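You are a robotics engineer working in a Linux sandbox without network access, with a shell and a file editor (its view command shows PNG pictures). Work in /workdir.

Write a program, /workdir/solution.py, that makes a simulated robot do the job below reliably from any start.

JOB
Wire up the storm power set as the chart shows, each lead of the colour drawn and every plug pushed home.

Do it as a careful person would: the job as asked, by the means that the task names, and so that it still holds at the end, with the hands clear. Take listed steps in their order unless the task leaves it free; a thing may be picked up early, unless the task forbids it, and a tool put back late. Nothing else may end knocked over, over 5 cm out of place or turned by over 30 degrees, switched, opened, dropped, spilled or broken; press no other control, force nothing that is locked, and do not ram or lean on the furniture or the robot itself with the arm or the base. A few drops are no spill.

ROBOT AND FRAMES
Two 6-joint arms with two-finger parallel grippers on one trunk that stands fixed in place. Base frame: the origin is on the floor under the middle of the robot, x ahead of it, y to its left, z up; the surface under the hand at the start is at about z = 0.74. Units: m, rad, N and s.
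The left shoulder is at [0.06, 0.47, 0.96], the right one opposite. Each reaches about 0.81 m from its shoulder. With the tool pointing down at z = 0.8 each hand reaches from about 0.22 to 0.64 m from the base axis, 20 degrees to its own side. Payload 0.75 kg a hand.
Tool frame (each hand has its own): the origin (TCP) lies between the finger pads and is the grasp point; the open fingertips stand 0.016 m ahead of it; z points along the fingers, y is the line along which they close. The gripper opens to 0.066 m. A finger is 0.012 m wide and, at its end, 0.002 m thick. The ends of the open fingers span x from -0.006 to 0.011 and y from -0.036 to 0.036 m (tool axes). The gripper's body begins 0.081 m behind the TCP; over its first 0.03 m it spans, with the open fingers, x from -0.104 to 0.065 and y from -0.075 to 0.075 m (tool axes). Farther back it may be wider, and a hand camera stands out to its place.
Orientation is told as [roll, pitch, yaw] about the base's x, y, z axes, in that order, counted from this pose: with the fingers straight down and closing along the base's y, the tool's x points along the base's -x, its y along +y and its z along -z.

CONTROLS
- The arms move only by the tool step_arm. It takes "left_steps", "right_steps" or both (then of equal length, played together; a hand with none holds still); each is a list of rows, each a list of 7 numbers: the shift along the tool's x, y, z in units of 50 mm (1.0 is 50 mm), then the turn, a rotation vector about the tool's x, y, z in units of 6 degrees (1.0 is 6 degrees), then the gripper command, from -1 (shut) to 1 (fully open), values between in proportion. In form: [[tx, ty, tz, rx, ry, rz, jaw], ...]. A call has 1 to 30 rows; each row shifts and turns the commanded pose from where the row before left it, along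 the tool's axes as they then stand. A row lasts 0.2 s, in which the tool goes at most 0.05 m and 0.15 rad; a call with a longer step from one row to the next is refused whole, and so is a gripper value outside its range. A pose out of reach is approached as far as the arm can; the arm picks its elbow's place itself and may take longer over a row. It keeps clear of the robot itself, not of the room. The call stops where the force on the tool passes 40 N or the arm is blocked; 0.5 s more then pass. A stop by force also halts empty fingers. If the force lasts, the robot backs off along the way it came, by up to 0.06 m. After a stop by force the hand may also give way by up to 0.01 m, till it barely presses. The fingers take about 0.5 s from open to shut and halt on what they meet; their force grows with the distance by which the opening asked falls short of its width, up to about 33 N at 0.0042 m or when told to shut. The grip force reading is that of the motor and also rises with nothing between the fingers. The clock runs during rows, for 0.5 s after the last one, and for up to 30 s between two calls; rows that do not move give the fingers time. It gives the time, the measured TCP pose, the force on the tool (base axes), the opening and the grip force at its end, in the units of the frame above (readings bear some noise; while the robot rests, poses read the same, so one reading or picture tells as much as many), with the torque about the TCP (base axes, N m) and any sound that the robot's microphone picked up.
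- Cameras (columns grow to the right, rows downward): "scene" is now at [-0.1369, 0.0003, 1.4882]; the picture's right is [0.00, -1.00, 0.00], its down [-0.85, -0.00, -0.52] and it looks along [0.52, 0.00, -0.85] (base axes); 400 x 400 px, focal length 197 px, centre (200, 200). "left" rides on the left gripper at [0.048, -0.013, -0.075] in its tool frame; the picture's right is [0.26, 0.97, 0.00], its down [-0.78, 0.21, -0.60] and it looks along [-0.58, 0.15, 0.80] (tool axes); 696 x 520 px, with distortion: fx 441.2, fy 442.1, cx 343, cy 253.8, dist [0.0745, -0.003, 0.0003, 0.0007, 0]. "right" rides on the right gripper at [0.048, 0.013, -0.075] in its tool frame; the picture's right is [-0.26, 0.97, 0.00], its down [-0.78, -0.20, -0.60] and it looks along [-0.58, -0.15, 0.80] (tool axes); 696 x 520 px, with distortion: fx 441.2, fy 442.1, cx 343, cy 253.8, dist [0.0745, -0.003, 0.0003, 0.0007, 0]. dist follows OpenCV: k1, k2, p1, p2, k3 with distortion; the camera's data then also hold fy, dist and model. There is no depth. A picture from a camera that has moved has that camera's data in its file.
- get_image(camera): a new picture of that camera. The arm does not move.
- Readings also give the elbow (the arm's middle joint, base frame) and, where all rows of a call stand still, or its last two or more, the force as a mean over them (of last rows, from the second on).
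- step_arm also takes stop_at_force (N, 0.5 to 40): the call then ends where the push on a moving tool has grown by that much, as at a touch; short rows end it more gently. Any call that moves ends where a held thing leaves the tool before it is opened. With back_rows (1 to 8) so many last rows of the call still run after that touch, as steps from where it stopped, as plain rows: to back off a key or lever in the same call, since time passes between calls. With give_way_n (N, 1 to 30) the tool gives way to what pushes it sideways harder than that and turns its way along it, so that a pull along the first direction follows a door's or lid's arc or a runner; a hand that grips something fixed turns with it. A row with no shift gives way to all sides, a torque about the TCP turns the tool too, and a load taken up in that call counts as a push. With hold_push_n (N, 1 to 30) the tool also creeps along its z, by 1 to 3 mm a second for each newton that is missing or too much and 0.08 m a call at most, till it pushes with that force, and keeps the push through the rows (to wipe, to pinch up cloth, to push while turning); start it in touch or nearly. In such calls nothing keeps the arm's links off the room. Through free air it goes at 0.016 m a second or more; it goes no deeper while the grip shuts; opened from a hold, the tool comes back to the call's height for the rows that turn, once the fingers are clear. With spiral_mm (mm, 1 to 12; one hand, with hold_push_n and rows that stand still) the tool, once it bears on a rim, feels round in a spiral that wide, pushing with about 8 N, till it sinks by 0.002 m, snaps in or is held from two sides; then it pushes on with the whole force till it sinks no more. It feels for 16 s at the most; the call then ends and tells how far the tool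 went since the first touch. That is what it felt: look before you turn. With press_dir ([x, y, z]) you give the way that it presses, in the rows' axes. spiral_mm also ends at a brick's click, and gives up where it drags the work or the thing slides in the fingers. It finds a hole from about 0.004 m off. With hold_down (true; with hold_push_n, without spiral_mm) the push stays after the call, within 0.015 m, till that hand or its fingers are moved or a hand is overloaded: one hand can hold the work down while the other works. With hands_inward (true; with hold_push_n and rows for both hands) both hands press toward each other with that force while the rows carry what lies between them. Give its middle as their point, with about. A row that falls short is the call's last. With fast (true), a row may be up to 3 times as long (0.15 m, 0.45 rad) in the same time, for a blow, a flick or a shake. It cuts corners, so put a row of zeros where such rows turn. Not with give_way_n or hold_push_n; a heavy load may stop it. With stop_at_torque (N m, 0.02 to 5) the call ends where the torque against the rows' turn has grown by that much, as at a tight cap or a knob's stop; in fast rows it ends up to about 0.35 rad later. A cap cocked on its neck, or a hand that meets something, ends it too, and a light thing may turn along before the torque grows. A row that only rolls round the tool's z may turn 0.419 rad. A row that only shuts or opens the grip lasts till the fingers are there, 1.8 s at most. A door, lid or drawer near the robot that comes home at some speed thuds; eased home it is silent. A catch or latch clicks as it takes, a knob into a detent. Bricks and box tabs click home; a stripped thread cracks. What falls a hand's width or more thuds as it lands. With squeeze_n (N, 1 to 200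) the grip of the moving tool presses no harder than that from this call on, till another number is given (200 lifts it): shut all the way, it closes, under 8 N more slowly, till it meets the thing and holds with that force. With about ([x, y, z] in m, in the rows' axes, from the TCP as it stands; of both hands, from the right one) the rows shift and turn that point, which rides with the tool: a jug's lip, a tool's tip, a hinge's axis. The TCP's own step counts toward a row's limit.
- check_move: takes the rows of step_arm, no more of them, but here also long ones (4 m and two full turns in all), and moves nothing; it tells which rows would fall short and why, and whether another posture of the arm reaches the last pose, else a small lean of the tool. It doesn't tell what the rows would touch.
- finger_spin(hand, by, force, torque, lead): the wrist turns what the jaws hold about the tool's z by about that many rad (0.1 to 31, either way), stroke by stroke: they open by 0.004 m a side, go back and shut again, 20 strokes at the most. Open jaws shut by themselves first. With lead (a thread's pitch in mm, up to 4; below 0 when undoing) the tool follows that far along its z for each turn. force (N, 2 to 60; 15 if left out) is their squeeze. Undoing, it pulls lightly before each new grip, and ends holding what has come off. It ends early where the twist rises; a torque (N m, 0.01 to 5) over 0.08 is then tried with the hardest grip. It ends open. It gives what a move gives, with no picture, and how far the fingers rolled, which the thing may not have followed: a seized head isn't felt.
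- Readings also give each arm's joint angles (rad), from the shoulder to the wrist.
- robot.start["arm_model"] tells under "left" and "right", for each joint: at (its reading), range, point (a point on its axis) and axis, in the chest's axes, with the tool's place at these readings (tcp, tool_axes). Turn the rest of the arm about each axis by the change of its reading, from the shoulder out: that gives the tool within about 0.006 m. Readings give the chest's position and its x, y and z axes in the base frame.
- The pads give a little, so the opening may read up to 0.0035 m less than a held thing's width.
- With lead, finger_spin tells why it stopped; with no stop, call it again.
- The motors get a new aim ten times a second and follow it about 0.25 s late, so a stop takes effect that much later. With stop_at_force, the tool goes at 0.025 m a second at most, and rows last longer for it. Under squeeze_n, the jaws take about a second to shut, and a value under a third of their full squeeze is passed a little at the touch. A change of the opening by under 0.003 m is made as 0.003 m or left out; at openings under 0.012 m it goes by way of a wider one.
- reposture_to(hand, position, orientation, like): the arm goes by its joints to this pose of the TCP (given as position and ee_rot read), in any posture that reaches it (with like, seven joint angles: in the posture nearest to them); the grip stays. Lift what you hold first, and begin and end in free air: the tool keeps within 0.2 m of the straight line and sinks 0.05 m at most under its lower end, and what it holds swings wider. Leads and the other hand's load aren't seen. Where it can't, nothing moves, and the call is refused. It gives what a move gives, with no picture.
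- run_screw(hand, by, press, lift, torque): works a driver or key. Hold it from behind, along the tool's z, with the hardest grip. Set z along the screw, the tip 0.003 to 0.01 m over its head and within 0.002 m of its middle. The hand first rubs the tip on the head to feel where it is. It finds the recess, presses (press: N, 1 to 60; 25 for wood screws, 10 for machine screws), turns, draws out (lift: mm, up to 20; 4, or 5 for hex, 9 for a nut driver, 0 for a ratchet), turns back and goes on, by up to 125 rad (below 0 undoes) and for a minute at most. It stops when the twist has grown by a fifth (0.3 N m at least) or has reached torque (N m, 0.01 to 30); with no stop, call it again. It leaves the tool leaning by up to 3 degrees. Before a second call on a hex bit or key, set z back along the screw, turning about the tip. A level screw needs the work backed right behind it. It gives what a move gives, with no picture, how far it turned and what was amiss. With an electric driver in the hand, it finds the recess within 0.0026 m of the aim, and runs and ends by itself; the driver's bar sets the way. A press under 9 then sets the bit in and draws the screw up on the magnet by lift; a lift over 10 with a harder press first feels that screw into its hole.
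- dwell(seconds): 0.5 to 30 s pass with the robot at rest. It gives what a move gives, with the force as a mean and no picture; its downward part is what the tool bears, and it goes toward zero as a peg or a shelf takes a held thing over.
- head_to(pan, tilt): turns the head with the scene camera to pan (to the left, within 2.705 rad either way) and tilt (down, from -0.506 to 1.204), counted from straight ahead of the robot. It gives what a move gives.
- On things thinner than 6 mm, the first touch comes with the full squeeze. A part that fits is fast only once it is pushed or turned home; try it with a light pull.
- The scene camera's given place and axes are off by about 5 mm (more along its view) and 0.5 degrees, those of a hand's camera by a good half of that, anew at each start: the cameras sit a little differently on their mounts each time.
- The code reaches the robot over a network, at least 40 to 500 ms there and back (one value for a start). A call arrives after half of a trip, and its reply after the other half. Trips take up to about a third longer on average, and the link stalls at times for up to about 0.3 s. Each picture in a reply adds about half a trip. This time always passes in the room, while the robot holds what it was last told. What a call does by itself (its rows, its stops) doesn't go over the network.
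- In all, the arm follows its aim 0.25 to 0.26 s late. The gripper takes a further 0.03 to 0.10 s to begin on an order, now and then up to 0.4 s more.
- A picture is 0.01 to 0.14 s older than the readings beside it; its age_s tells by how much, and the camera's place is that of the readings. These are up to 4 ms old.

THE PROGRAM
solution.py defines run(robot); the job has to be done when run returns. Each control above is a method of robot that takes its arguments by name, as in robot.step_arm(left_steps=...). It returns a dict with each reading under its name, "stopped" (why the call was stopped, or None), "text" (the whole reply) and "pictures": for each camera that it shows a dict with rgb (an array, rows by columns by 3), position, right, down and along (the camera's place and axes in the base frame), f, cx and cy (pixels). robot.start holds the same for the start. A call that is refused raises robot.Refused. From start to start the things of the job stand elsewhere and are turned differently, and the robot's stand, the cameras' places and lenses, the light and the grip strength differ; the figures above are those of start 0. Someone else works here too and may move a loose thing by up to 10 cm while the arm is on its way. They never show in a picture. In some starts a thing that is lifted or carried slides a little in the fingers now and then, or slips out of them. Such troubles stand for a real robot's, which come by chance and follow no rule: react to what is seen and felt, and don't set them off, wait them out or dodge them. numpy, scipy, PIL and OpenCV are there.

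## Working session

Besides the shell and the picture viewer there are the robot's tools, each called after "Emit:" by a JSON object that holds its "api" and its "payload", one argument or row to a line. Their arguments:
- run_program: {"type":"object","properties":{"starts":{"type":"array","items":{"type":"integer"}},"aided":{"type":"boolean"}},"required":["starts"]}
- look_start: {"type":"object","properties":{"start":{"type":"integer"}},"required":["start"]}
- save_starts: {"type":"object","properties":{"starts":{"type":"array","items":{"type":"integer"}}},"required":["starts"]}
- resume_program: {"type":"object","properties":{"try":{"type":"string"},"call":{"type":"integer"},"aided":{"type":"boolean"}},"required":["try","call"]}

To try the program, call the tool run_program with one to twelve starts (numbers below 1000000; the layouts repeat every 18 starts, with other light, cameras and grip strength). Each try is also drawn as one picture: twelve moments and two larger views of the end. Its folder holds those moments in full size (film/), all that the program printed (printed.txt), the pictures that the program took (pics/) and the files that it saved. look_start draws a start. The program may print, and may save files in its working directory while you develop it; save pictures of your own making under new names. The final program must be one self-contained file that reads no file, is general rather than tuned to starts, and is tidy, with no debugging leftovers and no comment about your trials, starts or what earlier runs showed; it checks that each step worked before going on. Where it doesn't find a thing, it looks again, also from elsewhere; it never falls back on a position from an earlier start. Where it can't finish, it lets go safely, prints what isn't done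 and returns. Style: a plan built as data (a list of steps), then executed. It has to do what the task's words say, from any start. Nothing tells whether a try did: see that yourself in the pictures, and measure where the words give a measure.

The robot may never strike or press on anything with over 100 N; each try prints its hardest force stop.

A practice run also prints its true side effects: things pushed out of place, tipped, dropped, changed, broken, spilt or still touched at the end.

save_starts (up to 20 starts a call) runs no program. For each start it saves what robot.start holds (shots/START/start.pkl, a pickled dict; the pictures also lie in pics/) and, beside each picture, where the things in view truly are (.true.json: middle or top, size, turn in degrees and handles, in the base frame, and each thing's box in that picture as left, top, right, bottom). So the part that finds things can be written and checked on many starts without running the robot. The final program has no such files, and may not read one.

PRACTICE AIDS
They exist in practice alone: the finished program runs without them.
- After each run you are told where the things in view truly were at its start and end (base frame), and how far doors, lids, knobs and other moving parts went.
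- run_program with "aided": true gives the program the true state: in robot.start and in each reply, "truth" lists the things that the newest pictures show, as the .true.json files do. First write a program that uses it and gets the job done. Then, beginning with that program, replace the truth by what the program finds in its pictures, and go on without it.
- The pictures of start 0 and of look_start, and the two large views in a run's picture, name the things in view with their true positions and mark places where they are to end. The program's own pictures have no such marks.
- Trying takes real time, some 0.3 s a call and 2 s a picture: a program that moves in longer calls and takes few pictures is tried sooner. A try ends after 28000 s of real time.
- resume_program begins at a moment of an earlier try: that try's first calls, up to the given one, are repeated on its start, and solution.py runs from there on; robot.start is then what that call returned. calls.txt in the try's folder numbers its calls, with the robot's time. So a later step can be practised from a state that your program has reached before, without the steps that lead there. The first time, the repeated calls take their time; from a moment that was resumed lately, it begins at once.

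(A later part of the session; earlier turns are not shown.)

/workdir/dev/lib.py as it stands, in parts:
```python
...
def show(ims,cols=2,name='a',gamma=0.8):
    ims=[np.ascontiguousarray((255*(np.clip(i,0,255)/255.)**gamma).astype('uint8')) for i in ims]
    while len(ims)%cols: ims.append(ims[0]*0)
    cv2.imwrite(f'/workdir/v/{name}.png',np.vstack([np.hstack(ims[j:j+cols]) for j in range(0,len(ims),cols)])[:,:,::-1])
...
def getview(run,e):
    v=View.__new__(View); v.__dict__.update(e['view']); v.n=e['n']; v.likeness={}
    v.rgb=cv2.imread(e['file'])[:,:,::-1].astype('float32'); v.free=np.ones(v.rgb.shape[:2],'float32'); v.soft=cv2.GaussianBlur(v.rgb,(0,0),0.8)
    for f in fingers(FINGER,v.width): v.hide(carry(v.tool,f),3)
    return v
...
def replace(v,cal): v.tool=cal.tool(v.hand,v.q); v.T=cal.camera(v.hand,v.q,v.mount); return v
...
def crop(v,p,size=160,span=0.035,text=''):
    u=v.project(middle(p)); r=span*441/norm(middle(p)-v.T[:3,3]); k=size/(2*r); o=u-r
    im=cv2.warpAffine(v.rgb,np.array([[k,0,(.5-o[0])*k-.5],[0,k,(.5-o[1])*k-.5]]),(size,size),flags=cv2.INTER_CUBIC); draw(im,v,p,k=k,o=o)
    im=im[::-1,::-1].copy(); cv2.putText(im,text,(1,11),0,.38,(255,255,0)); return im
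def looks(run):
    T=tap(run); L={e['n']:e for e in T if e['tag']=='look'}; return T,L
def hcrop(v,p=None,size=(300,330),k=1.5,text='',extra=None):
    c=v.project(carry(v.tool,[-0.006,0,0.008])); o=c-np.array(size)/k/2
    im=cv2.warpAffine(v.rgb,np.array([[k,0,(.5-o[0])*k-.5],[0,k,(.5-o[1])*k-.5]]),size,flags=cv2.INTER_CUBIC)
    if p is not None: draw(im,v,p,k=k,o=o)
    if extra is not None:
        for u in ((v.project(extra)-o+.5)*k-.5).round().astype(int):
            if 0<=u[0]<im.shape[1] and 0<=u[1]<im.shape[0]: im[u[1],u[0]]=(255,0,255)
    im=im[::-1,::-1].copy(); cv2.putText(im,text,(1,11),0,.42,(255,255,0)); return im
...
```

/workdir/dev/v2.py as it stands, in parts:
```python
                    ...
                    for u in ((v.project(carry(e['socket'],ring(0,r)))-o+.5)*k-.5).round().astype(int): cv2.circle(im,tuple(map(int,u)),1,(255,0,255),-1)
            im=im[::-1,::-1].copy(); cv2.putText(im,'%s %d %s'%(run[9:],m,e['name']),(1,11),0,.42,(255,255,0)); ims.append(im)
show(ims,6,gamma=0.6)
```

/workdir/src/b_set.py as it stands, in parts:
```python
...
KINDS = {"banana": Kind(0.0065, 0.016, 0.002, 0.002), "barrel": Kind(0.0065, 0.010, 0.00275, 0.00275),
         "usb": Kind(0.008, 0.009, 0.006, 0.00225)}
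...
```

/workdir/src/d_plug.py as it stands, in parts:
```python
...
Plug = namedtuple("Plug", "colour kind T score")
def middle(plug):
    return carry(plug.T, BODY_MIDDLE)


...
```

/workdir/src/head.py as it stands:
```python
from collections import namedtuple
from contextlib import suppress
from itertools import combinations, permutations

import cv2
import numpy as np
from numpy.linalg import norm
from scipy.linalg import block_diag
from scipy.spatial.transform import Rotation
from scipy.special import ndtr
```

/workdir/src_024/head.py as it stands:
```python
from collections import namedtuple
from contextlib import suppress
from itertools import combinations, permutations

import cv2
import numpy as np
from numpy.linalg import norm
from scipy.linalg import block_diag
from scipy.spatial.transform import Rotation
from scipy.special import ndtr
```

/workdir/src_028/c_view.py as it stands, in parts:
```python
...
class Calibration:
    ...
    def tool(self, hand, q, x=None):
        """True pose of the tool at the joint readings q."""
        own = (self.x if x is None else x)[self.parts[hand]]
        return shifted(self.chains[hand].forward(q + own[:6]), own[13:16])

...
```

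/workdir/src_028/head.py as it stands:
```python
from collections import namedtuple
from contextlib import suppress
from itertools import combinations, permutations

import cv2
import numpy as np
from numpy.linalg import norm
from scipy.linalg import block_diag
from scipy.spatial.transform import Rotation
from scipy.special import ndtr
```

```bash
cd /workdir/dev; python3 t39.py 029 x | cut -c1-190
```

```text
108 203 lamp l 0.57 0.00 1 0.70 - [1.3 0.2] 2:2 2:4 2:9 10:14 17:16 23:16 28:16 32:16 36:16 40:16 45:17 50:18 MISS
108 221 lamp l 0.57 0.00 2 0.67 0.51 [ 0.7 -0.9] 2:2 2:4 2:9 10:13 17:18 23:21 28:21 32:21 36:21 40:21 45:22 50:22 MISS
108 239 lamp l 0.57 0.00 3 0.66 0.62 [ 1.  -0.3] 2:1 2:4 2:9 10:13 17:17 23:18 28:18 32:18 36:18 40:18 45:18 50:19 MISS
108 257 lamp l 0.57 0.00 4 0.72 0.50 [ 0.4 -0.4] 2:1 2:4 2:9 10:13 17:19 23:22 28:22 32:22 36:22 40:23 45:23 50:23 MISS
108 275 lamp l 0.57 0.00 5 0.68 0.69 [ 1.2 -0.6] 2:1 2:3 2:8 10:13 17:17 23:19 28:19 32:19 36:19 40:19 45:20 50:21 MISS
108 293 lamp l 0.57 0.00 6 0.69 0.67 [-0.3 -0.6] 2:2 2:6 10:14 17:19 23:20 28:20 32:20 36:20 40:20 45:20 50:21 MISS
108 310 lamp l 0.57 0.00 7 0.69 - [-0.6 -0.5] 2:2 2:6 10:13 17:19 23:22 28:25 32:26 36:26 40:26 45:26 50:27 MISS
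108 327 lamp l 0.57 0.00 8 0.70 - [ 0.5 -0.3] 2:1 2:4 2:9 10:15 17:20 23:23 28:26 32:26 36:26 40:26 45:27 50:27 MISS
108 375 lamp l 0.57 0.00 1 0.76 0.99 [0.3 0.7] 2:0 2:1 5:2 5:2 8:3 MISS
108 385 lamp l 0.57 0.00 2 0.79 0.99 [ 0.2 -0.4] 2:-1 2:-0 5:1 5:2 8:2 MISS
108 395 lamp l 0.57 0.00 3 0.68 0.91 [-0.9  0. ] 2:-1 2:-1 5:-1 8:-1 MISS
108 404 lamp l 0.57 0.00 4 0.67 0.97 [-0.2 -0.1] 2:-1 2:-1 5:-1 8:-0 MISS
108 413 lamp l 0.57 0.00 5 0.75 - [ 0.3 -1.4] 2:0 2:3 2:4 5:4 8:4 11:5 10:5 17:5 23:5 28:6 32:6 MISS
108 430 lamp l 0.57 0.00 6 0.80 0.99 [ 1.4 -1.4] 2:-2 2:-2 5:-1 8:0 MISS
108 439 lamp l 0.57 0.00 7 0.77 0.97 [ 0.3 -0.6] 2:-1 2:-1 5:0 8:1 MISSTraceback (most recent call last):
  File "/workdir/dev/t39.py", line 8, in <module>
    n=int(l[1:l.index(']')]); l=l[l.index(']')+1:]
              ~~~~~~~^^^^^
ValueError: substring not found
```

```bash
cd /workdir/dev; sed -i "s/^        n=int(l\[1:l.index/        if not l.startswith('['): continue\n        n=int(l[1:l.index/" t39.py; python3 t39.py 029 x | cut -c1-150 | awk '!($1==108)' | awk '$7<=3 || $8<=3 || $1=="=="'; cat > v3.py <<'E'
# v3.py run:n,n -> crops round the held plug at the look just before call n
from lib import *
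ims=[]
for a in sys.argv[1:]:
    run,ns=a.split(':'); run=run.replace('s','_start'); T,L=looks(run)
    for n in map(int,ns.split(',')):
        n=max(m for m in L if m<=n); v=getview(run,L[n]); h=[e for e in T if e['n']==n and e['tag']=='held']
        p=Plug(*h[0]['held']) if h else None
        ims.append(hcrop(v,p._replace(T=v.tool@p.T) if p else None,size=(250,300),k=float(os.environ.get('K',1.0)),text='%s %d %s'%(run[9:],n,'%.2f'%p.score if p else '')))
show(ims,int(os.environ.get('C',6)))
E
rm -f ../v/a.png; python3 v3.py 029s108:203,216,221,375,413 029s109:188,252,519 029s112:222,395,570 029s115:218 029s116:315 029s117:215,115 029s118:422 029s119:278 029s114:226
```

```text
== 108  o o o o MMMMMMMM MMMMMMMo o o o
109 191 LAMP l 0.35 0.00 1 0.88 0.96 [-0.2 -0.2] 2:0 2:2 2:1 5:2 8:2 MISS
109 201 LAMP l 0.35 0.00 2 0.86 0.95 [-0.8 -0.2] 2:0 2:0 5:1 8:2 MISS
109 210 LAMP l 0.35 0.00 3 0.89 0.95 [0.5 0.6] 2:1 2:2 5:2 8:3 MISS
109 250 lamp l 0.57 0.00 1 0.72 0.84 [-0.1 -0.7] 2:3 2:7 10:8 17:9 23:9 28:10 32:10 36:11 40:11 MISS
109 265 lamp l 0.57 0.00 2 0.66 0.84 [-0.1 -0.2] 2:2 2:4 2:6 10:7 17:8 23:8 28:8 32:9 36:10 40:10 MISS
109 523 FAN r 0.35 0.00 2 0.72 0.29 [1.1 0.5] 2:-0 2:-0 5:0 8:0 MISS
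109 532 FAN r 0.35 0.00 3 0.65 0.20 [ 0.5 -1.2] 2:-1 2:-0 5:1 5:2 8:3 MISS
109 542 FAN r 0.35 0.00 4 0.76 0.23 [ 0.1 -0.1] 2:0 2:1 5:2 5:3 8:3 11:6 10:6 17:8 23:9 28:10 32:11 36:12 40:14 45:14 MISS
109 562 FAN r 0.35 0.00 5 0.68 0.70 [-0.5 -0.3] 2:-0 2:0 5:0 8:2 8:3 MISS
== 109  o o o o MMMo MMo o o o o o oMMMMo
110 171 LAMP l 0.35 0.00 1 0.90 0.97 [-0.7 -0.1] 2:0 2:1 2:2 5:2 8:3 MISS
== 110  o o o o Mo o o o o o o o
111 333 fan r 0.64 0.00 1 0.77 0.94 [0.2 0. ] 2:-5 5:-2 5:-1 8:-1 MISS
111 403 battery - r 0.27 0.00 1 0.71 0.98 [-0.2 -1. ] 2:-1 2:-1 5:-1 8:-1 MISS
== 111  o o o o o o o o Mo o Mo o
112 226 lamp l 0.57 0.00 1 0.75 0.95 [ 0.4 -0.2] 2:-1 2:-1 5:-1 8:-1 MISS
112 235 lamp l 0.57 0.00 2 0.84 0.99 [0.4 0.3] 2:-2 2:-1 5:-0 5:0 8:0 MISS
112 390 battery - r 0.35 0.00 1 0.66 0.99 [ 1.2 -0.1] 2:0 2:3 2:3 5:6 5:9 10:13 17:13 23:14 28:14 32:14 36:15 40:17 45:18 50:21 MISS
112 410 battery - r 0.35 0.00 2 0.61 - [-3.9  0.2] 2:2 2:4 2:9 10:9 17:10 23:10 28:12 32:13 36:16 40:19 45:27 50:35 MISS
112 428 battery - r 0.35 0.00 3 0.39 - [-1.9  1. ] 2:1 2:3 2:9 10:19 17:23 23:27 28:29 32:31 36:34 40:35 45:35 50:35 MISS
112 506 BAT- r 0.35 0.00 1 0.60 - [-0.2  0.7] 2:1 2:3 2:3 5:3 8:4 11:4 14:4 17:5 MISS
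112 568 battery + r 0.35 0.00 1 0.71 0.98 [-0.5  0.2] 2:0 2:2 2:4 2:6 2:9 10:12 17:13 23:14 28:15 32:15 36:16 40:16 45:18 50:19 MISS
112 588 battery + r 0.35 0.00 2 0.72 0.98 [0.1 0.9] 2:1 2:2 5:4 5:6 5:9 10:12 17:13 23:15 28:15 32:16 36:16 40:17 45:18 50:18 MISS
112 608 battery + r 0.35 0.00 3 0.70 0.97 [-0.3  0.4] 2:-1 2:-0 5:2 5:4 5:8 10:11 17:13 23:14 28:14 32:14 36:15 40:16 45:17 50:17 MISS
112 628 battery + r 0.35 0.00 4 0.67 0.97 [-1.1 -0.3] 2:0 2:2 2:3 2:5 2:8 10:11 17:13 23:13 28:13 32:14 36:14 MISS
== 112  o o o o o MMo o o o o MMM o Mo MMMM o
== 113  o o o o o o o o o o o o
114 223 lamp r 0.35 0.60 1 0.69 0.14 [-0.6 -0.9] 2:3 2:11 10:25 17:34 23:34 28:34 32:34 36:34 40:34 45:34 50:34 MISS
== 114  o o o o o M o o o o o o o
115 176 LAMP l 0.43 0.00 1 0.71 0.97 [1.3 0.7] 2:4 10:5 17:6 23:6 28:6 MISS
115 222 lamp l 0.64 0.00 1 0.79 0.98 [0.8 0.4] 2:-0 2:0 5:1 8:2 MISS
== 115  o o o o Mo Mo o o o o o o
116 276 FAN r 0.35 0.00 1 0.83 0.85 [0.2 0.5] 2:1 2:2 5:2 8:3 MISS
116 314 solar + l 0.35 0.00 1 0.45 0.95 [-0.1  0.4] 2:0 2:3 2:6 2:10 10:12 17:13 23:14 28:14 32:15 36:15 MISS
116 330 solar + l 0.35 0.00 2 0.39 0.63 [ 1.9 -1.3] 2:-0 2:1 2:2 2:3 5:4 5:8 5:10 10:11 17:13 23:14 28:14 32:14 MISS
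116 348 solar + l 0.35 0.00 3 0.40 0.80 [ 0.6 -0.8] 2:1 2:3 2:3 5:7 5:9 10:11 17:11 23:12 28:14 32:14 36:14 MISS
116 365 solar + l 0.35 0.00 4 0.40 0.68 [-0.3  0.3] 2:-0 2:0 5:1 8:1 MISS
116 374 solar + l 0.35 0.00 5 0.39 0.80 [-0.4 -0.4] 2:2 2:3 2:5 2:8 10:11 17:13 23:13 28:14 32:14 36:14 40:14 MISS
116 391 solar + l 0.35 0.00 6 0.33 0.66 [0.4 0.8] 2:-0 2:1 2:2 2:4 2:7 2:10 10:11 17:13 23:14 28:14 32:14 MISS
116 408 solar + l 0.35 0.00 7 0.34 0.61 [ 0.2 -0.3] 2:-0 2:-0 5:-0 8:-0 MISS
116 417 solar + l 0.35 0.00 8 0.32 0.62 [ 0.7 -0.5] 2:-0 2:2 2:3 2:6 2:9 10:11 17:13 23:14 28:14 32:15 MISS
== 116  o o o o o o o Mo MMMMMMMM o o o
117 118 solar + l 0.35 0.00 1 0.73 0.98 [-24.2  -1.4] 2:-6 2:-5 5:-3 5:-2 8:-0 8:0 MISS
117 129 solar + l 0.35 0.00 2 0.77 0.96 [-22.    1.1]  TROUBLE
117 216 LAMP l 0.64 0.00 1 0.60 0.98 [1.2 0.1] 2:3 2:10 10:12 17:13 23:13 28:13 32:14 36:14 40:14 45:15 50:15 MISS
117 233 LAMP l 0.64 0.00 2 0.61 0.45 [-1.1  0.4] 2:1 2:5 10:7 17:8 23:8 28:9 32:9 36:10 40:10 45:10 50:10 MISS
117 250 LAMP l 0.64 0.00 3 0.64 0.52 [ 0.  -0.8] 2:1 2:4 10:5 17:5 23:6 28:7 32:9 36:9 40:9 45:10 50:10 MISS
117 267 LAMP l 0.64 0.00 4 0.63 -0.03 [-1.9  6.2] 2:2 2:5 10:16 17:17 23:17 28:17 32:18 36:18 40:18 45:18 50:18 MISS
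117 284 LAMP l 0.64 0.00 5 0.63 0.37 [ 1.  -5.1] 2:-1 2:-1 5:-1 8:-1 MISS
117 293 LAMP l 0.64 0.00 6 0.64 0.20 [-0.6 -4.8] 2:-6 5:-6 8:-6 MISS
117 301 LAMP l 0.64 0.00 7 0.65 0.51 [-0.6 -1.9] 2:-5 5:-5 8:-5 MISS
117 309 LAMP l 0.64 0.00 8 0.64 - [-0.3 -1. ] 2:-7 5:-7 8:-7 MISS
117 362 lamp l 0.57 0.00 1 0.72 0.97 [0.2 0.2] 2:-1 2:-0 5:0 8:2 8:2 MISS
== 117  o o MT o o MMMMMMMM Mo o o o o o
118 115 solar + l 0.35 0.00 1 0.65 0.96 [-0.9  0.3] 2:1 2:3 2:5 2:6 5:10 10:12 17:12 23:13 28:14 32:15 36:15 40:17 45:20 50:23 MISS
118 419 battery - r 0.27 0.00 1 0.70 0.95 [0.  0.2] 2:2 2:4 2:6 2:10 10:13 17:13 23:15 28:15 32:16 36:17 40:18 45:18 50:19 MISS
118 438 battery - r 0.27 0.00 2 0.65 0.98 [0.  0.2] 2:1 2:3 2:6 2:8 2:9 10:11 17:11 23:12 28:13 32:14 36:15 40:17 45:26 50:30 MISS
118 458 battery - r 0.27 0.00 3 0.35 0.97 [0.8 0.3] 2:2 2:6 2:12 10:19 17:19 23:20 28:21 32:31 36:31 40:31 45:32 50:32 MISS
118 476 battery - r 0.27 0.00 4 0.28 0.96 [ 0.9 -1.1] 2:-0 2:3 2:6 2:12 10:21 17:24 23:30 28:32 32:33 36:33 40:33 45:33 50:33 MISS
118 496 battery - r 0.27 0.00 5 0.47 0.95 [-0.7  2.5] 2:3 2:9 10:21 17:24 23:29 28:31 32:33 36:34 40:35 45:38 50:41 MISS
== 118  o o Mo o o o o o o o MMMMM o o
119 275 BAT+ r 0.35 0.00 1 0.41 0.94 [0.7 0.1] 2:2 2:7 2:13 10:26 17:26 23:26 28:26 32:26 36:26 40:27 45:26 50:27 MISS
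119 293 BAT+ r 0.35 0.00 2 0.44 0.95 [ 0.1 -1.3] 2:2 2:6 2:12 10:26 17:26 23:26 28:26 32:26 36:26 40:26 45:26 50:26 MISS
119 311 BAT+ r 0.35 0.00 3 0.44 0.95 [ 0.4 -0. ] 2:2 2:6 2:12 10:26 17:26 23:26 28:26 32:26 36:26 40:26 45:26 50:26 MISS
119 329 BAT+ r 0.35 0.00 4 0.51 0.94 [-1.4 -0.2] 2:4 2:10 10:17 17:17 23:17 28:17 MISS
119 341 BAT+ r 0.35 0.00 5 0.71 0.92 [ 0.7 -0.6] 2:3 2:6 2:7 5:7 8:7 11:7 14:7 17:7 MISS
119 354 BAT+ r 0.35 0.00 6 0.91 0.90 [ 0.1 -0.2] 2:0 2:0 5:0 8:0 MISS
119 363 BAT+ r 0.35 0.00 7 0.92 0.84 [0.6 0.5] 2:2 2:2 5:2 8:2 MISS
119 372 BAT+ r 0.35 0.00 8 0.92 0.82 [0.5 0.2] 2:2 2:2 5:2 8:2 MISS
== 119  o o o o o o o MMMMMMMM o o o o o
```

View /workdir/v/a.png

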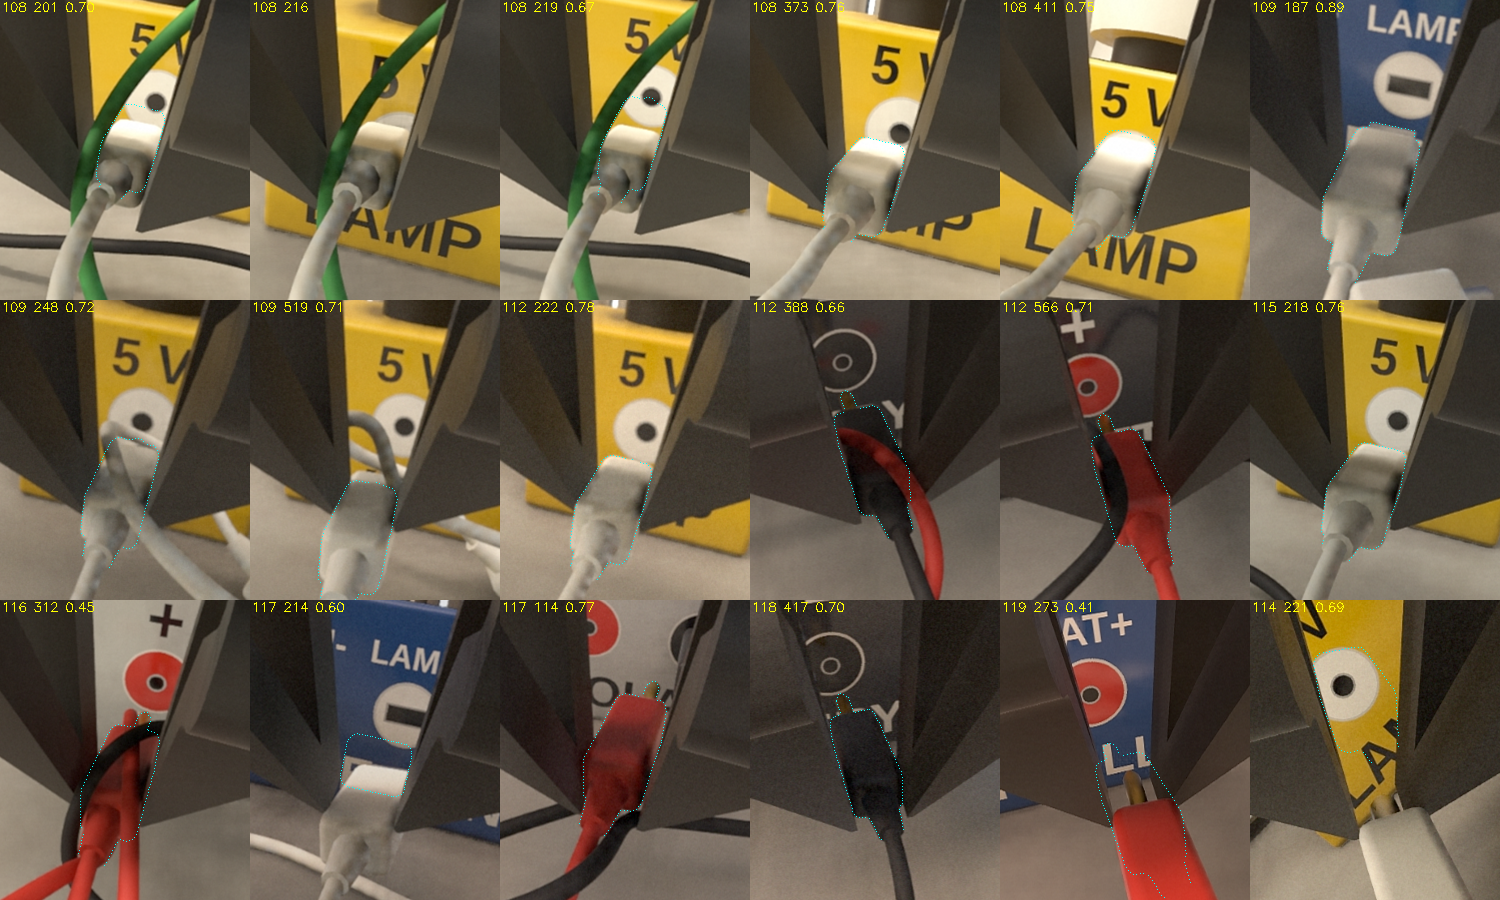

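```bash
cd /workdir/runs; p(){ awk -F'[][]' -v a=$2 -v b=$3 '($2>=a && $2<=b)' 029_start$1/log.txt | grep -v "lower\|  at " | sed 's/  */ /g' | cut -c1-120; echo; }; p 118 408 432; p 118 108 146 | grep -v "push [25] "; p 112 380 404 | grep -v "push [25] "; p 112 560 582 | grep -v "push [25] "; for s in 029_start*; do echo $s $(grep width $s/log.txt | awk '{print $NF}' | sort -n | sed -n '3p;$p'); done
```

```text
[408] lifted 12.2
[409] width 11.9 ['banana'] 27.5
[411] held 0.81 [ 8.63 1.33 -1.15] [-0.64 0.08 0.12] w 11.9
[411] for battery - cost 0.00 roll 0.00
[415] held 0.72 [ 1.41 0.2 -0.71] [-1.14 -1.67 0.45] w 11.9
[415] socket 0.97 [1.29 0.04 0.33] [0.33 0.05 0.16]
[417] held 0.70 [-0.27 0.27 0.05] [-0.91 -0.55 0.52] w 11.9
[417] socket 0.95 [-0.77 0.18 0.19] [0.27 0.05 0.15]
[419] enter [-4.05 0.04 0.24] [0. 0.]
[420] push 2 [ 1.96 -0.32 0.98] [-0.03 -0.09 0.3 ] [-4.99 0.49 1.06] False
[421] push 2 [ 3.82 0.04 -0.37] [-0.01 0.15 0.13] [-6.76 -0.12 0.32] False
[422] push 2 [ 6.15 0.1 -0.46] [0.09 0.43 0.15] [-10.36 -0.68 2.62] False
[423] push 2 [ 9.57 0.31 -0.25] [0.09 0.32 0.15] [-8.51 -0.27 1.95] False
[424] push 10 [12.64 -0.17 -1.04] [-0.08 0.43 -0.12] [-17.89 -0.05 4.06] False
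[425] push 17 [13.14 0.09 -1.03] [ 0.08 0.43 -0.26] [-20.98 -0.49 1.61] False
[426] push 23 [14.84 0.27 -0.73] [-0.03 0.03 -0.22] [-21.74 -0.4 -1.56] False
[427] push 28 [15.34 0.19 -0.64] [-0.2 0.03 -0.38] [-23.64 -0.42 -4.34] False
[428] push 32 [16.17 0.32 -0.34] [ 0.01 -0.09 -0.33] [-26.39 -0.6 -3.63] False
[429] push 36 [16.66 0.21 -0.14] [-0.09 -0.09 -0.41] [-29.11 -0.71 -4.09] False
[430] push 40 [17.51 0.21 0.19] [-0.1 -0.26 -0.41] [-29.73 -1.04 -4.24] False
[431] push 45 [18.03 0.41 0.78] [-0.11 -0.37 -0.3 ] [-32.59 -1.04 -5.7 ] False
[432] push 50 [19.06 0.31 0.87] [-0.11 -0.49 -0.3 ] [-35.07 -0.55 -6.22] False

[111] held 0.68 [-1.11 -1.22 3.9 ] [ 0.27 -3.17 -1.27] w 11.9
[111] socket 0.96 [-0.16 0.15 -0.04] [0.21 0.03 0.1 ]
[113] held 0.65 [ 0.34 -0.18 -0.16] [ 0.71 -0.67 -1.21] w 11.9
[113] socket 0.96 [ 0.25 -0.23 -0.23] [0.18 0.02 0.1 ]
[115] enter [-4.23 -0.86 0.32] [0. 0.]
[121] push 10 [11.55 -0.13 -0.24] [0.2 0.22 0.05] [-15.18 1.87 1.62] False
[122] push 17 [12.1 -0.23 -0.32] [0.21 0.33 0.06] [-18.85 0.58 1. ] False
[123] push 23 [13.02 -0.53 -0.04] [ 0.21 0.22 -0.05] [-23.05 -0.46 0.37] False
[124] push 28 [14.5 -0.32 0.6 ] [-0.01 -0.11 0.1 ] [-22.43 -1.49 -1.61] False
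[125] push 32 [14.9 -0.27 0.59] [-0.08 -0.1 0.19] [-26.79 -0.6 -2.47] False
[126] push 36 [15.29 -0.07 0.99] [-0.07 -0.11 0.2 ] [-27.82 -0.87 -2.64] False
[127] push 40 [17.35 -0.12 1.69] [-0.19 -0.39 0.22] [-29.62 -1.69 -3.74] False
[128] push 45 [20.33 -0.32 3.01] [-0.3 -0.84 0.06] [-28.03 -2.94 -5.65] False
[129] push 50 [23.01 -0.31 4.71] [-0.5 -1.26 0.34] [-28.04 -3.72 -6.61] False
[130] MISSED solar +
[133] held 0.74 [-6.72 0.65 -5.76] [-0.06 3.15 -0.29] w 11.9
[133] socket 0.95 [ 0.67 0.21 -0.7 ] [0.29 0.04 0.16]
[135] enter [-4.18 0.24 0.38] [0. 0.]
[142] push 10 [11.47 0.07 -0.25] [0.28 0.37 0.19] [-18.1 2.49 4.75] False
[143] push 17 [12.96 0.06 0.08] [0.18 0.31 0.27] [-18.57 1. 0.63] False
[144] push 23 [15.52 0.03 0.85] [-0.04 -0.01 0.13] [-18.83 -0.64 0.3 ] True

[380] width 12.1 ['banana'] 26.0
[382] held 0.66 [ 6.85 -0.32 2.55] [-1.42 -3.56 -0.1 ] w 12.1
[382] for battery - cost 0.00 roll 0.00
[386] held 0.65 [ 0.57 -0.03 0.1 ] [-1.91 -0.56 0.17] w 12.1
[386] socket 0.99 [-2.1 0.33 -2.5 ] [0.94 0.2 0.5 ]
[388] held 0.66 [ 0.39 0.79 -0.32] [-1.54 -0.29 0.33] w 12.1
[388] socket 0.99 [-0.23 0.11 0.12] [0.81 0.19 0.45]
[390] enter [-4.85 1.25 -0.09] [0. 0.]
[396] push 10 [12.6 -0.26 -0.45] [-0.23 0.1 -0.05] [-14.69 12.81 2.22] False
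[397] push 17 [12.97 -0.15 -0.49] [-0.23 0.27 -0.06] [-18.74 12.79 0.81] False
[398] push 23 [13.55 -0.16 -0.7 ] [-0.24 0.27 0.05] [-22.77 13.16 -0.49] False
[399] push 28 [13.96 -0.07 -0.53] [-0.15 0.16 0.07] [-26.25 13.02 -1.26] False
[400] push 32 [14.35 -0.28 -0.54] [-0.15 0.16 0.07] [-29.26 13.2 -0.73] False
[401] push 36 [14.8 -0.23 -0.24] [-0.14 0.05 -0.03] [-30.15 13.19 -1.56] False
[402] push 40 [17.17 -0.16 0.84] [-0.05 -0.36 -0.1 ] [-29.51 12.09 -4.65] False
[403] push 45 [18.29 -0.05 1.66] [-0. -0.54 -0.14] [-29.76 12.36 -5.25] False
[404] push 50 [21.05 0.33 3.08] [ 0.1 -1.03 0.2 ] [-29.95 11.91 -7.6 ] False

[560] held 0.72 [ 0.15 0.77 -1.78] [-1.33 -1.18 -0.44] w 11.9
[560] for battery + cost 0.00 roll 0.00
[564] held 0.68 [-0.15 -0.29 0.48] [-0.73 0.13 -0.58] w 11.9
[564] socket 0.99 [-2.18 0.68 -2.42] [1.6 0.33 0.89]
[566] held 0.71 [ 0.4 -0.37 -0.09] [-0.83 0.02 -0.69] w 11.9
[566] socket 0.98 [-0.17 0.05 0.48] [1.2 0.26 0.68]
[568] enter [-4.03 -0.54 0.19] [0. 0.]
[574] push 10 [12.16 -0.04 -0.28] [-0.04 0.21 0.01] [-17.78 -0.63 3.67] False
[575] push 17 [12.77 0.07 -0.32] [ 0.27 0.33 -0.01] [-19.81 -1. 1.54] False
[576] push 23 [14.15 -0.25 -0.15] [0.06 0.11 0.11] [-19.53 0.35 -1.32] False
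[577] push 28 [14.84 -0.11 -0.1 ] [ 0.25 -0.01 0. ] [-23.67 -0.47 -1.08] False
[578] push 32 [15.19 -0.11 0.07] [ 0.15 -0.08 -0.14] [-26.98 -0.08 -0.32] False
[579] push 36 [15.63 -0.09 0.12] [ 0.31 -0.07 0.03] [-30.81 -0.62 -0.33] False
[580] push 40 [16.26 -0.31 0.47] [ 0.06 -0.2 -0.28] [-32.55 0.3 -2.85] False
[581] push 45 [18.1 -0.05 1.48] [ 0.2 -0.59 -0.1 ] [-31.24 -0.49 -4.23] False
[582] push 50 [18.53 0.16 1.95] [ 0.24 -0.71 -0.13] [-34.38 0.03 -5.6 ] False

029_start108 28.1 33.3
029_start109 29.3 32.9
029_start110 29.8 32.6
029_start111 29.2 31.9
029_start112 26.0 28.8
029_start113 29.6 32.8
029_start114 23.2 26.3
029_start115 30.0 32.6
029_start116 26.3 33.1
029_start117 22.7 25.2
029_start118 25.4 30.2
029_start119 28.3 32.8
```

```bash
cd /workdir/dev; cat > t66.py <<'E'
from lib import *
ims=[]
for f in sorted(glob.glob('/workdir/runs/%s_start*'%sys.argv[1])):
    run=os.path.basename(f); T,L=looks(run); calls={e['n']:e for e in T if e['tag']=='call'}; name=None; k=0
    rowx=max(t['centre'][0] for c in calls.values() for t in c['reply'].get('truth',[]) if t['name'] in('red plug','black plug') and abs(t['centre'][2]-0.78)<0.002)
    for e in T:
        if e['tag']=='lined': k=k+1 if name==e['name'] else 1; name=e['name']; ln=e
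        if e['tag']=='push': last=e
        if e['tag']=='pushed' and k<=2:
            h=Plug(*e['held']); S=e['socket']; tr=[t for t in calls[e['n']]['reply']['truth'] if t['name']==h.colour+' plug']
            t=min(tr,key=lambda t:norm(t['centre']-S[:3,3])) if tr else None
            ok=t and norm(t['centre']-S[:3,3])<0.04
            print(run[9:],e['n'],name,k,'tip %.1f'%(last['tip'][0]*1e3),last['f'],'truth',(t['centre'],'home x',rowx-(KINDS['banana'].pin_length-KINDS[h.kind].pin_length)/2,t['yaw'],t['tilt']) if ok else None)
            ims.append(hcrop(getview(run,L[e['n']]),None,size=(215,260),k=1.0,text='%s %d'%(run[9:],e['n'])))
show(ims[:21],7)
E
rm -f ../v/a.png; python3 t66.py 029
```

```text
108 216 lamp 1 tip 17.7 [-36.89   2.18   3.12] truth ([0.522, 0.219, 0.787], 'home x', 0.531, -90.0, 79)
108 234 lamp 2 tip 21.9 [-29.96  -0.13   3.38] truth ([0.523, 0.224, 0.792], 'home x', 0.531, -89.0, 70)
109 260 lamp 1 tip 11.2 [-35.02   1.47   1.95] truth ([0.477, 0.215, 0.783], 'home x', 0.481, -90.0, 82)
109 276 lamp 2 tip 10.1 [-34.99   1.88   2.03] truth ([0.477, 0.215, 0.783], 'home x', 0.481, -90.0, 82)
109 516 FAN 1 tip 14.5 [-33.75  -2.22  -1.07] truth ([0.479, 0.215, 0.78], 'home x', 0.481, -89.0, 91)
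112 405 battery - 1 tip 21.0 [-29.95  11.91  -7.6 ] truth ([0.53, -0.455, 0.781], 'home x', 0.534, -89.0, 87)
112 423 battery - 2 tip 35.0 [-12.61   8.35  -4.7 ] truth ([0.527, -0.455, 0.806], 'home x', 0.534, -93.0, 41)
112 583 battery + 1 tip 18.5 [-34.38   0.03  -5.6 ] truth ([0.532, -0.415, 0.781], 'home x', 0.534, -90.0, 88)
112 603 battery + 2 tip 18.4 [-33.25   0.94  -6.41] truth ([0.532, -0.415, 0.781], 'home x', 0.534, -90.0, 88)
114 235 lamp 1 tip 34.4 [-26.78  -0.34   0.49] truth None
115 183 LAMP 1 tip 6.0 [-28.99   3.99   3.7 ] truth ([0.521, 0.02, 0.785], 'home x', 0.5305000000000001, -90.0, 86)
116 325 solar + 1 tip 14.8 [-36.04  -5.18   0.66] truth ([0.482, 0.355, 0.78], 'home x', 0.484, -90.0, 89)
116 343 solar + 2 tip 14.1 [-34.24  -3.1    0.03] truth ([0.482, 0.355, 0.78], 'home x', 0.484, -90.0, 89)
117 228 LAMP 1 tip 15.2 [-21.63  -6.81  -5.54] truth ([0.524, 0.023, 0.77], 'home x', 0.5305000000000001, -91.0, 120)
117 245 LAMP 2 tip 10.2 [-25.41  -3.79  -4.5 ] truth ([0.529, 0.021, 0.763], 'home x', 0.5305000000000001, -91.0, 138)
118 130 solar + 1 tip 23.0 [-28.04  -3.72  -6.61] truth ([0.482, 0.305, 0.781], 'home x', 0.484, -90.0, 88)
118 433 battery - 1 tip 19.1 [-35.07  -0.55  -6.22] truth ([0.482, -0.505, 0.781], 'home x', 0.484, -90.0, 88)
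118 453 battery - 2 tip 30.1 [-24.4    0.08  -8.11] truth ([0.48, -0.505, 0.781], 'home x', 0.484, -90.0, 87)
119 288 BAT+ 1 tip 26.5 [-33.79  -0.7   -1.3 ] truth ([0.518, -0.074, 0.781], 'home x', 0.534, -94.0, 90)
119 306 BAT+ 2 tip 26.4 [-36.9   -4.67  -1.64] truth ([0.518, -0.071, 0.783], 'home x', 0.534, -94.0, 90)
```

View /workdir/v/a.png

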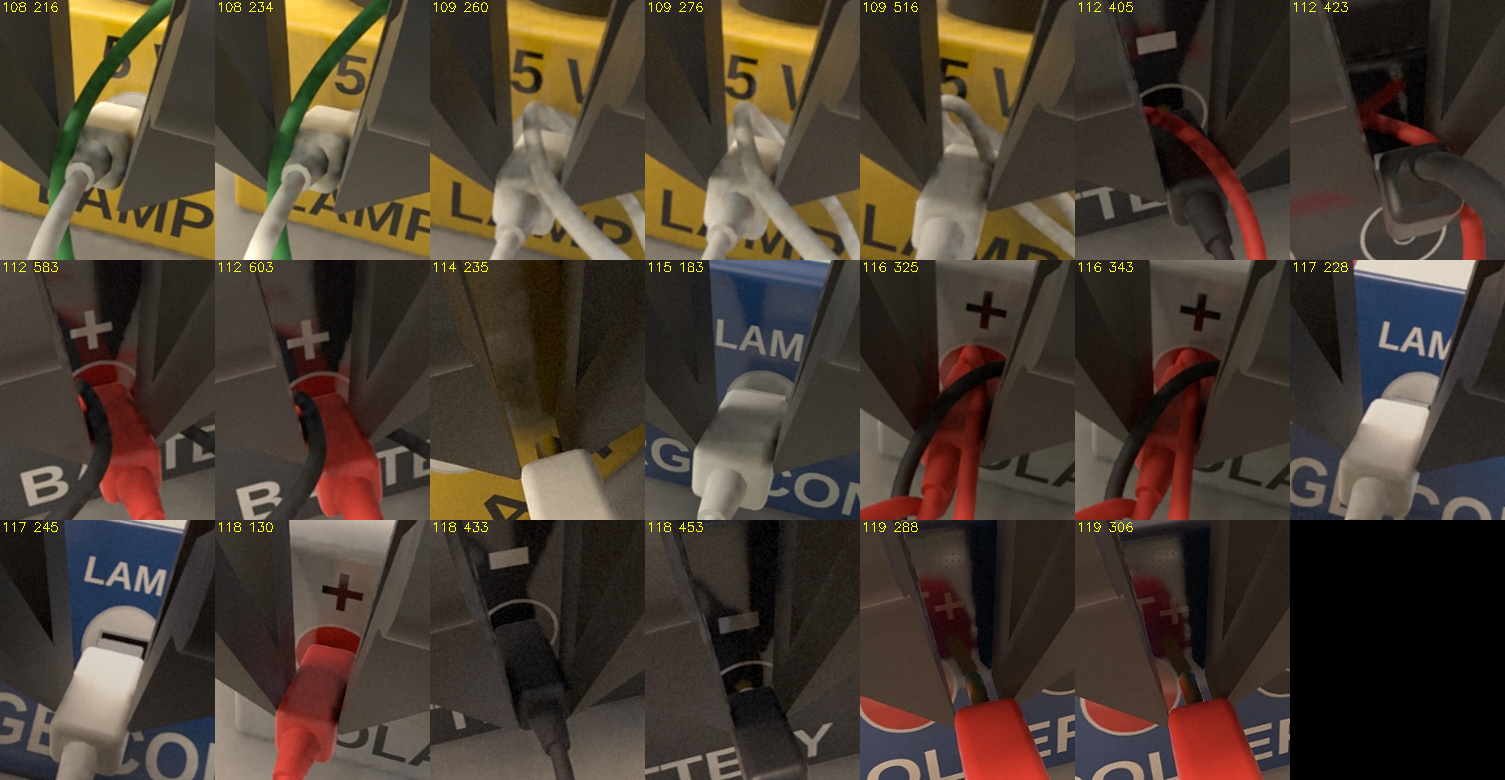

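```bash
cd /workdir/dev; cat > v4.py <<'E'
# v4.py run:n,n -> crop of the last close look before call n
from lib import *
ims=[]
for a in sys.argv[1:]:
    run,ns=a.split(':'); run=run.replace('s','_start'); T,L=looks(run)
    for n in map(int,ns.split(',')):
        e=[e for e in T if e['tag']=='found' and 'wanted' in e and e['n']<=n][-1]; v=getview(run,L[e['n']]); w=Plug(*e['wanted'])
        p=min([Plug(*p) for p in e['plugs']] or [w],key=lambda p:norm(middle(p)-middle(w)))
        ims.append(crop(v,p,int(os.environ.get('S',250)),0.055,'%s %d (%d) %.2f'%(run[9:],e['n'],n,p.score)))
show(ims,int(os.environ.get('C',6)))
E
rm -f ../v/a.png; python3 v4.py 029s108:203,564 029s109:245,115 029s112:385,560 029s116:310,219,514,528,559 029s117:115,215,420,434,448,474 029s118:300,410,558 029s119:107,275 029s114:113,222
```

```text
(no output)
```

View /workdir/v/a.png

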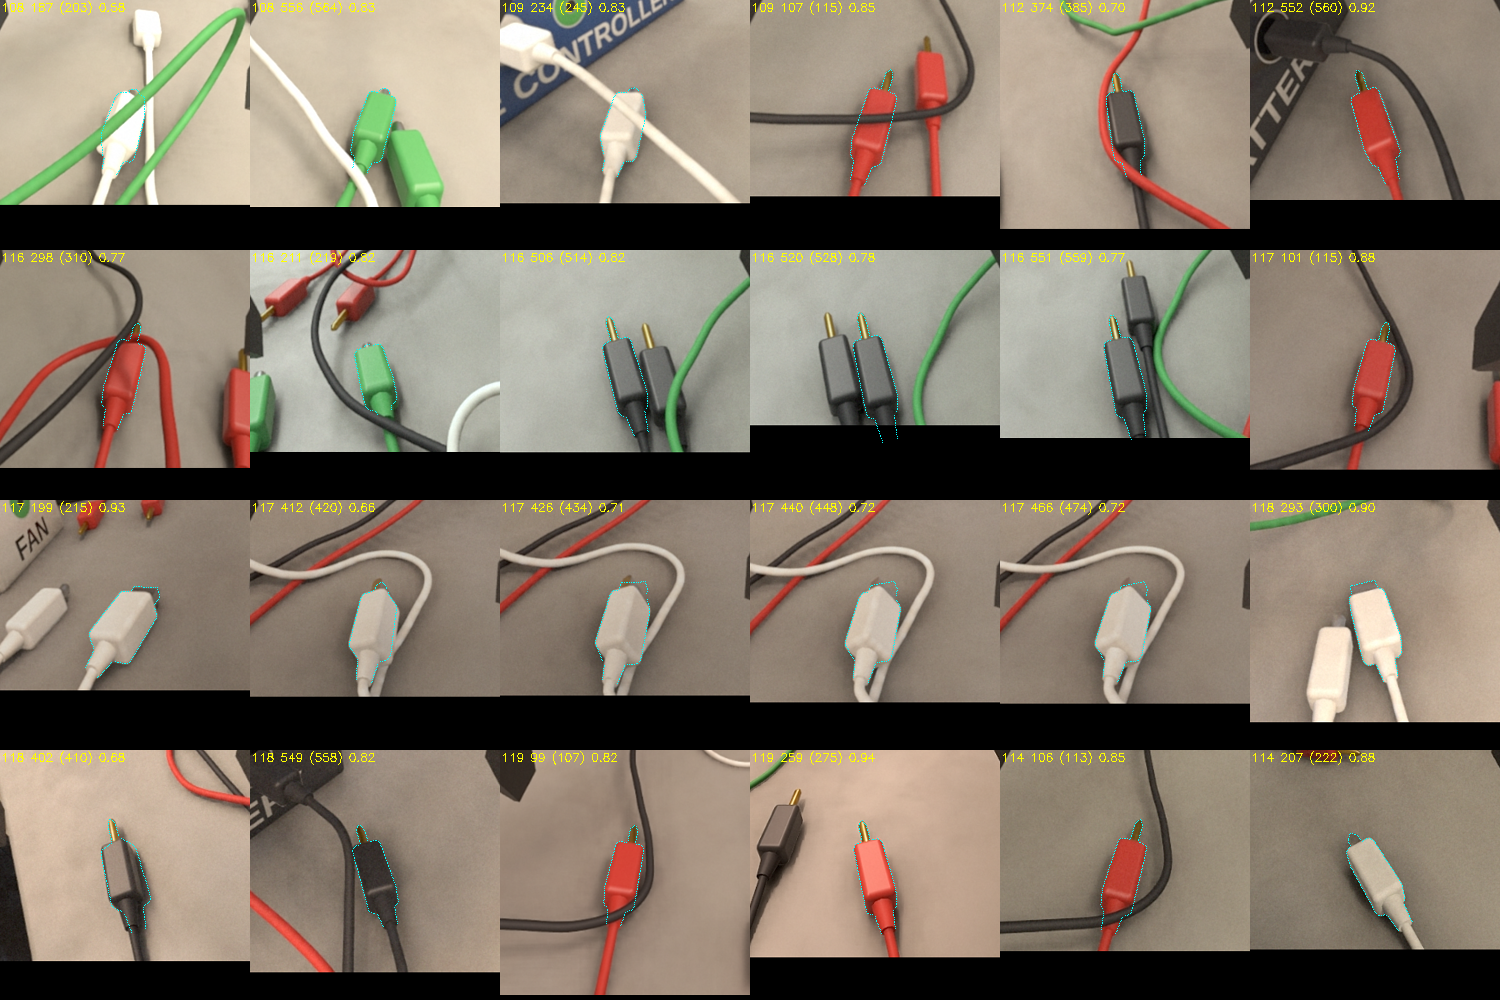

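```bash
cd /workdir/runs; p(){ awk -F'[][]' -v a=$2 -v b=$3 '($2>=a && $2<=b)' 029_start$1/log.txt | grep -v "$4" | sed 's/  */ /g; s/array(//g' | cut -c1-130; echo; }; p 114 105 116 zzz; p 118 548 560 zzz; p 117 101 131 "lower\|socket\|push"; p 117 395 500 "lower\|search\|  at\|push\|choose\|===" ; p 109 233 247 "lower\|socket"; grep "examine" 029_start*/log.txt | awk '{s=$(NF-4); x=$(NF-2); y=$NF; if (s<0.5 || x<-2.2 || y>6 || y<-6) print}'; grep -c examine 029_start*/log.txt | awk -F: '{s+=$2} END {print s}'
```

```text
[106] near left [0.35 0. 0. ] banana 0.85 moved 1 turn 0.00 [-180.31 219.73 -33.08] -65.0
[107] lower [-0.39 -0.05 -0.48]
[108] lower [-0.12 0.18 0.76]
[109] lower [-0.23 0.19 0.26]
[110] lower [ 0.57 0.27 -0.56]
[110] down [ 0.57 0.27 -0.56 -5.13 -3.54 4.06] [-2.8 4.2 2.5]
[111] gentle 14.1 9.8
[112] lifted 14.1
[113] TROUBLE the left arm stopped: stopped in row 1 (left hand): the force on the tool passed its limit at 40 N (the readings are

[549] near right [0.35 0. 0. ] banana 0.82 moved 4 turn 0.00 [ -62.01 -412.3 -33.13] -34.0
[550] lower [ 0.43 -0.95 0.06]
[551] lower [1.1 0.05 0.27]
[552] lower [ 0.96 -0.57 0.61]
[553] lower [-0.4 0.54 1.31]
[553] down [-0.4 0.54 1.31 -0.2 -4.25 6.38] [-9.5 0.2 9. ]
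[554] gentle 12.6 8.1
[555] width 11.9 ['banana'] 27.2
[557] held 0.72 [ 0.14 1.95 -2.93] [-0.62 4.92 0.21] w 11.9
[557] for BAT- cost 0.00 roll 0.00
[558] HEARD thud
[558] TROUBLE the right arm stopped: stopped in row 11 (right hand): the held thing left the tool; the commanded pose is now the m

[101] near left [0.35 0. 0. ] banana 0.88 moved 13 turn 0.02 [-179.81 215.1 -31.93] -81.0
[105] down [-0.57 1.26 -0.03 -3.07 2.68 -6.25] [-5.1 5.2 7. ]
[106] gentle 15.0 9.1
[107] lifted 13.5
[108] width 12.3 ['banana'] 23.7
[110] held 0.82 [ 3.4 -1.58 6.75] [-0.82 -1.92 -0.83] w 12.3
[110] for solar + cost 0.00 roll 0.00
[112] at -42.0 [-41.77 -30.28 4.83] [ -2.4 -23.6 0.3]
[114] held 0.77 [-0.12 0.53 0.35] [-0.94 0.4 -0.88] w 12.3
[114] at -29.0 [-34.41 -27.91 2.41] [ -3.8 -29. 0.6]
[116] held 0.73 [-0.05 0.04 -0.29] [-0.91 0.23 -0.88] w 12.3
[116] at -17.0 [-24.92 -29. -1.19] [ -4.5 -23.9 1.6]
[117] at -10.0 [-18.55 -28.25 -2.82] [ -6.4 -24.4 1. ]
[118] at -4.0 [-10.22 -24.18 -0.88] [ -7.6 -23.8 0.9]
[118] enter [-10.22 -24.18 -1.38] [0. 0.]
[124] MISSED solar +
[127] held 0.77 [0.03 0.09 0.06] [-0.61 -0.09 -0.74] w 12.3
[127] at -17.0 [-14.38 -21.14 5.58] [ -4.6 -28.8 1.1]
[128] at -10.0 [-12.09 -20.84 2.77] [ -5.2 -28.4 1.6]
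[129] at -4.0 [ -8.31 -21.98 2.82] [ -5.6 -28.8 1.5]
[129] enter [ -8.31 -21.98 1.12] [0. 0.]
[130] TROUBLE the left arm stopped: stopped in row 1 (left hand): the arm was blocked; the commanded pose is now the measured one
[131] lay down [-110. 320. -33.5] -3.0 (0.35, 0, 0.0)

[398] down [-2.5 0.75 0.67 2.66 -2.62 -5.58] [-5.7 4.2 4.6]
[399] gentle 12.3 9.5
[400] width 12.0 ['barrel'] 25.1
[401] lay down [-150. 160. -33.5] 15.0 (0.43, 0.75, 0.0)
[410] near left [0.43 0. 0. ] usb 0.75 moved 5 turn 0.68 [-146.5 158.86 -30.44] -24.0
[412] near left [0.43 0. 0. ] barrel 0.66 moved 6 turn 0.09 [-149.97 159.72 -25.17] -19.0
[416] down [ 0.29 -0.15 0.45 7.72 0.89 2.02] [-3.5 2. 1.5]
[417] gentle 18.6 9.6
[418] lifted 18.3
[419] width 18.0 [] 24.4
[420] TROUBLE the fingers didn't close on the white plug alone
[426] near left [0.43 0. 0. ] usb 0.71 moved 3 turn 0.02 [-152.42 160.65 -30.26] -26.0
[430] down [-2.02 0.52 0.53 -4.12 -4.81 1.74] [-2.5 2.7 3. ]
[431] gentle 19.2 9.5
[432] lifted 19.2
[433] width 18.6 [] 25.2
[434] TROUBLE the fingers didn't close on the white plug alone
[440] near left [0.43 0.1 0. ] usb 0.72 moved 3 turn 0.03 [-155.78 164.33 -29.58] -31.0
[444] down [ 0.54 -0.14 2.54 -3.24 -3.29 -0.56] [-4.2 2.5 4. ]
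[445] gentle 19.5 9.2
[446] lifted 19.5
[447] width 18.9 [] 24.5
[448] TROUBLE the fingers didn't close on the white plug alone
[466] near left [0.43 0.1 0. ] usb 0.72 moved 4 turn 0.02 [-158.6 165.13 -29.31] -33.0
[470] down [ 1.13 -1.36 1.01 -3.54 -3.2 9.75] [-2.9 2.3 2.8]
[471] gentle 19.8 9.7
[472] lifted 19.8
[473] width 19.2 [] 24.0
[474] TROUBLE the fingers didn't close on the white plug alone
[493] near left [0.43 0.45 0.3 ] usb 0.83 moved 123 turn 2.00 [-169.87 160.71 -33.03] -34.0
[496] near left [0.43 0.1 0. ] usb 0.73 moved 10 turn 0.01 [-162.23 167.07 -29.77] -35.0
[500] down [ 0.54 -2.1 2.52 -9.78 -5.87 -5.03] [-6.5 6.3 10.7]

[234] near left [0.57 0.3 0. ] barrel 0.83 moved 1 turn 0.01 [-55.93 7.38 -33.37] -61.0
[238] down [ -0.15 -0.69 3.8 -0.44 -6.29 -10.39] [-7.1 7.5 6.2]
[239] gentle 12.6 9.2
[240] width 11.8 ['barrel'] 29.8
[242] held 0.73 [ 2.84 0.31 -2.1 ] [ 1.05 -1.26 1.05] w 11.8
[242] for lamp cost 0.00 roll 0.00
[243] HEARD pop
[244] at -42.0 [-40.73 0.6 1.62] [-3.7 2.3 2.8]
[246] held 0.72 [ 1.32 -0.38 -1.34] [ 1.71 -1.85 1.56] w 11.8
[246] at -29.0 [-26.95 -0.68 -0.54] [-3.8 2.6 2. ]

029_start109/log.txt:[497]   examine lamp 0.82 x -3.7 yaw -1
109
```

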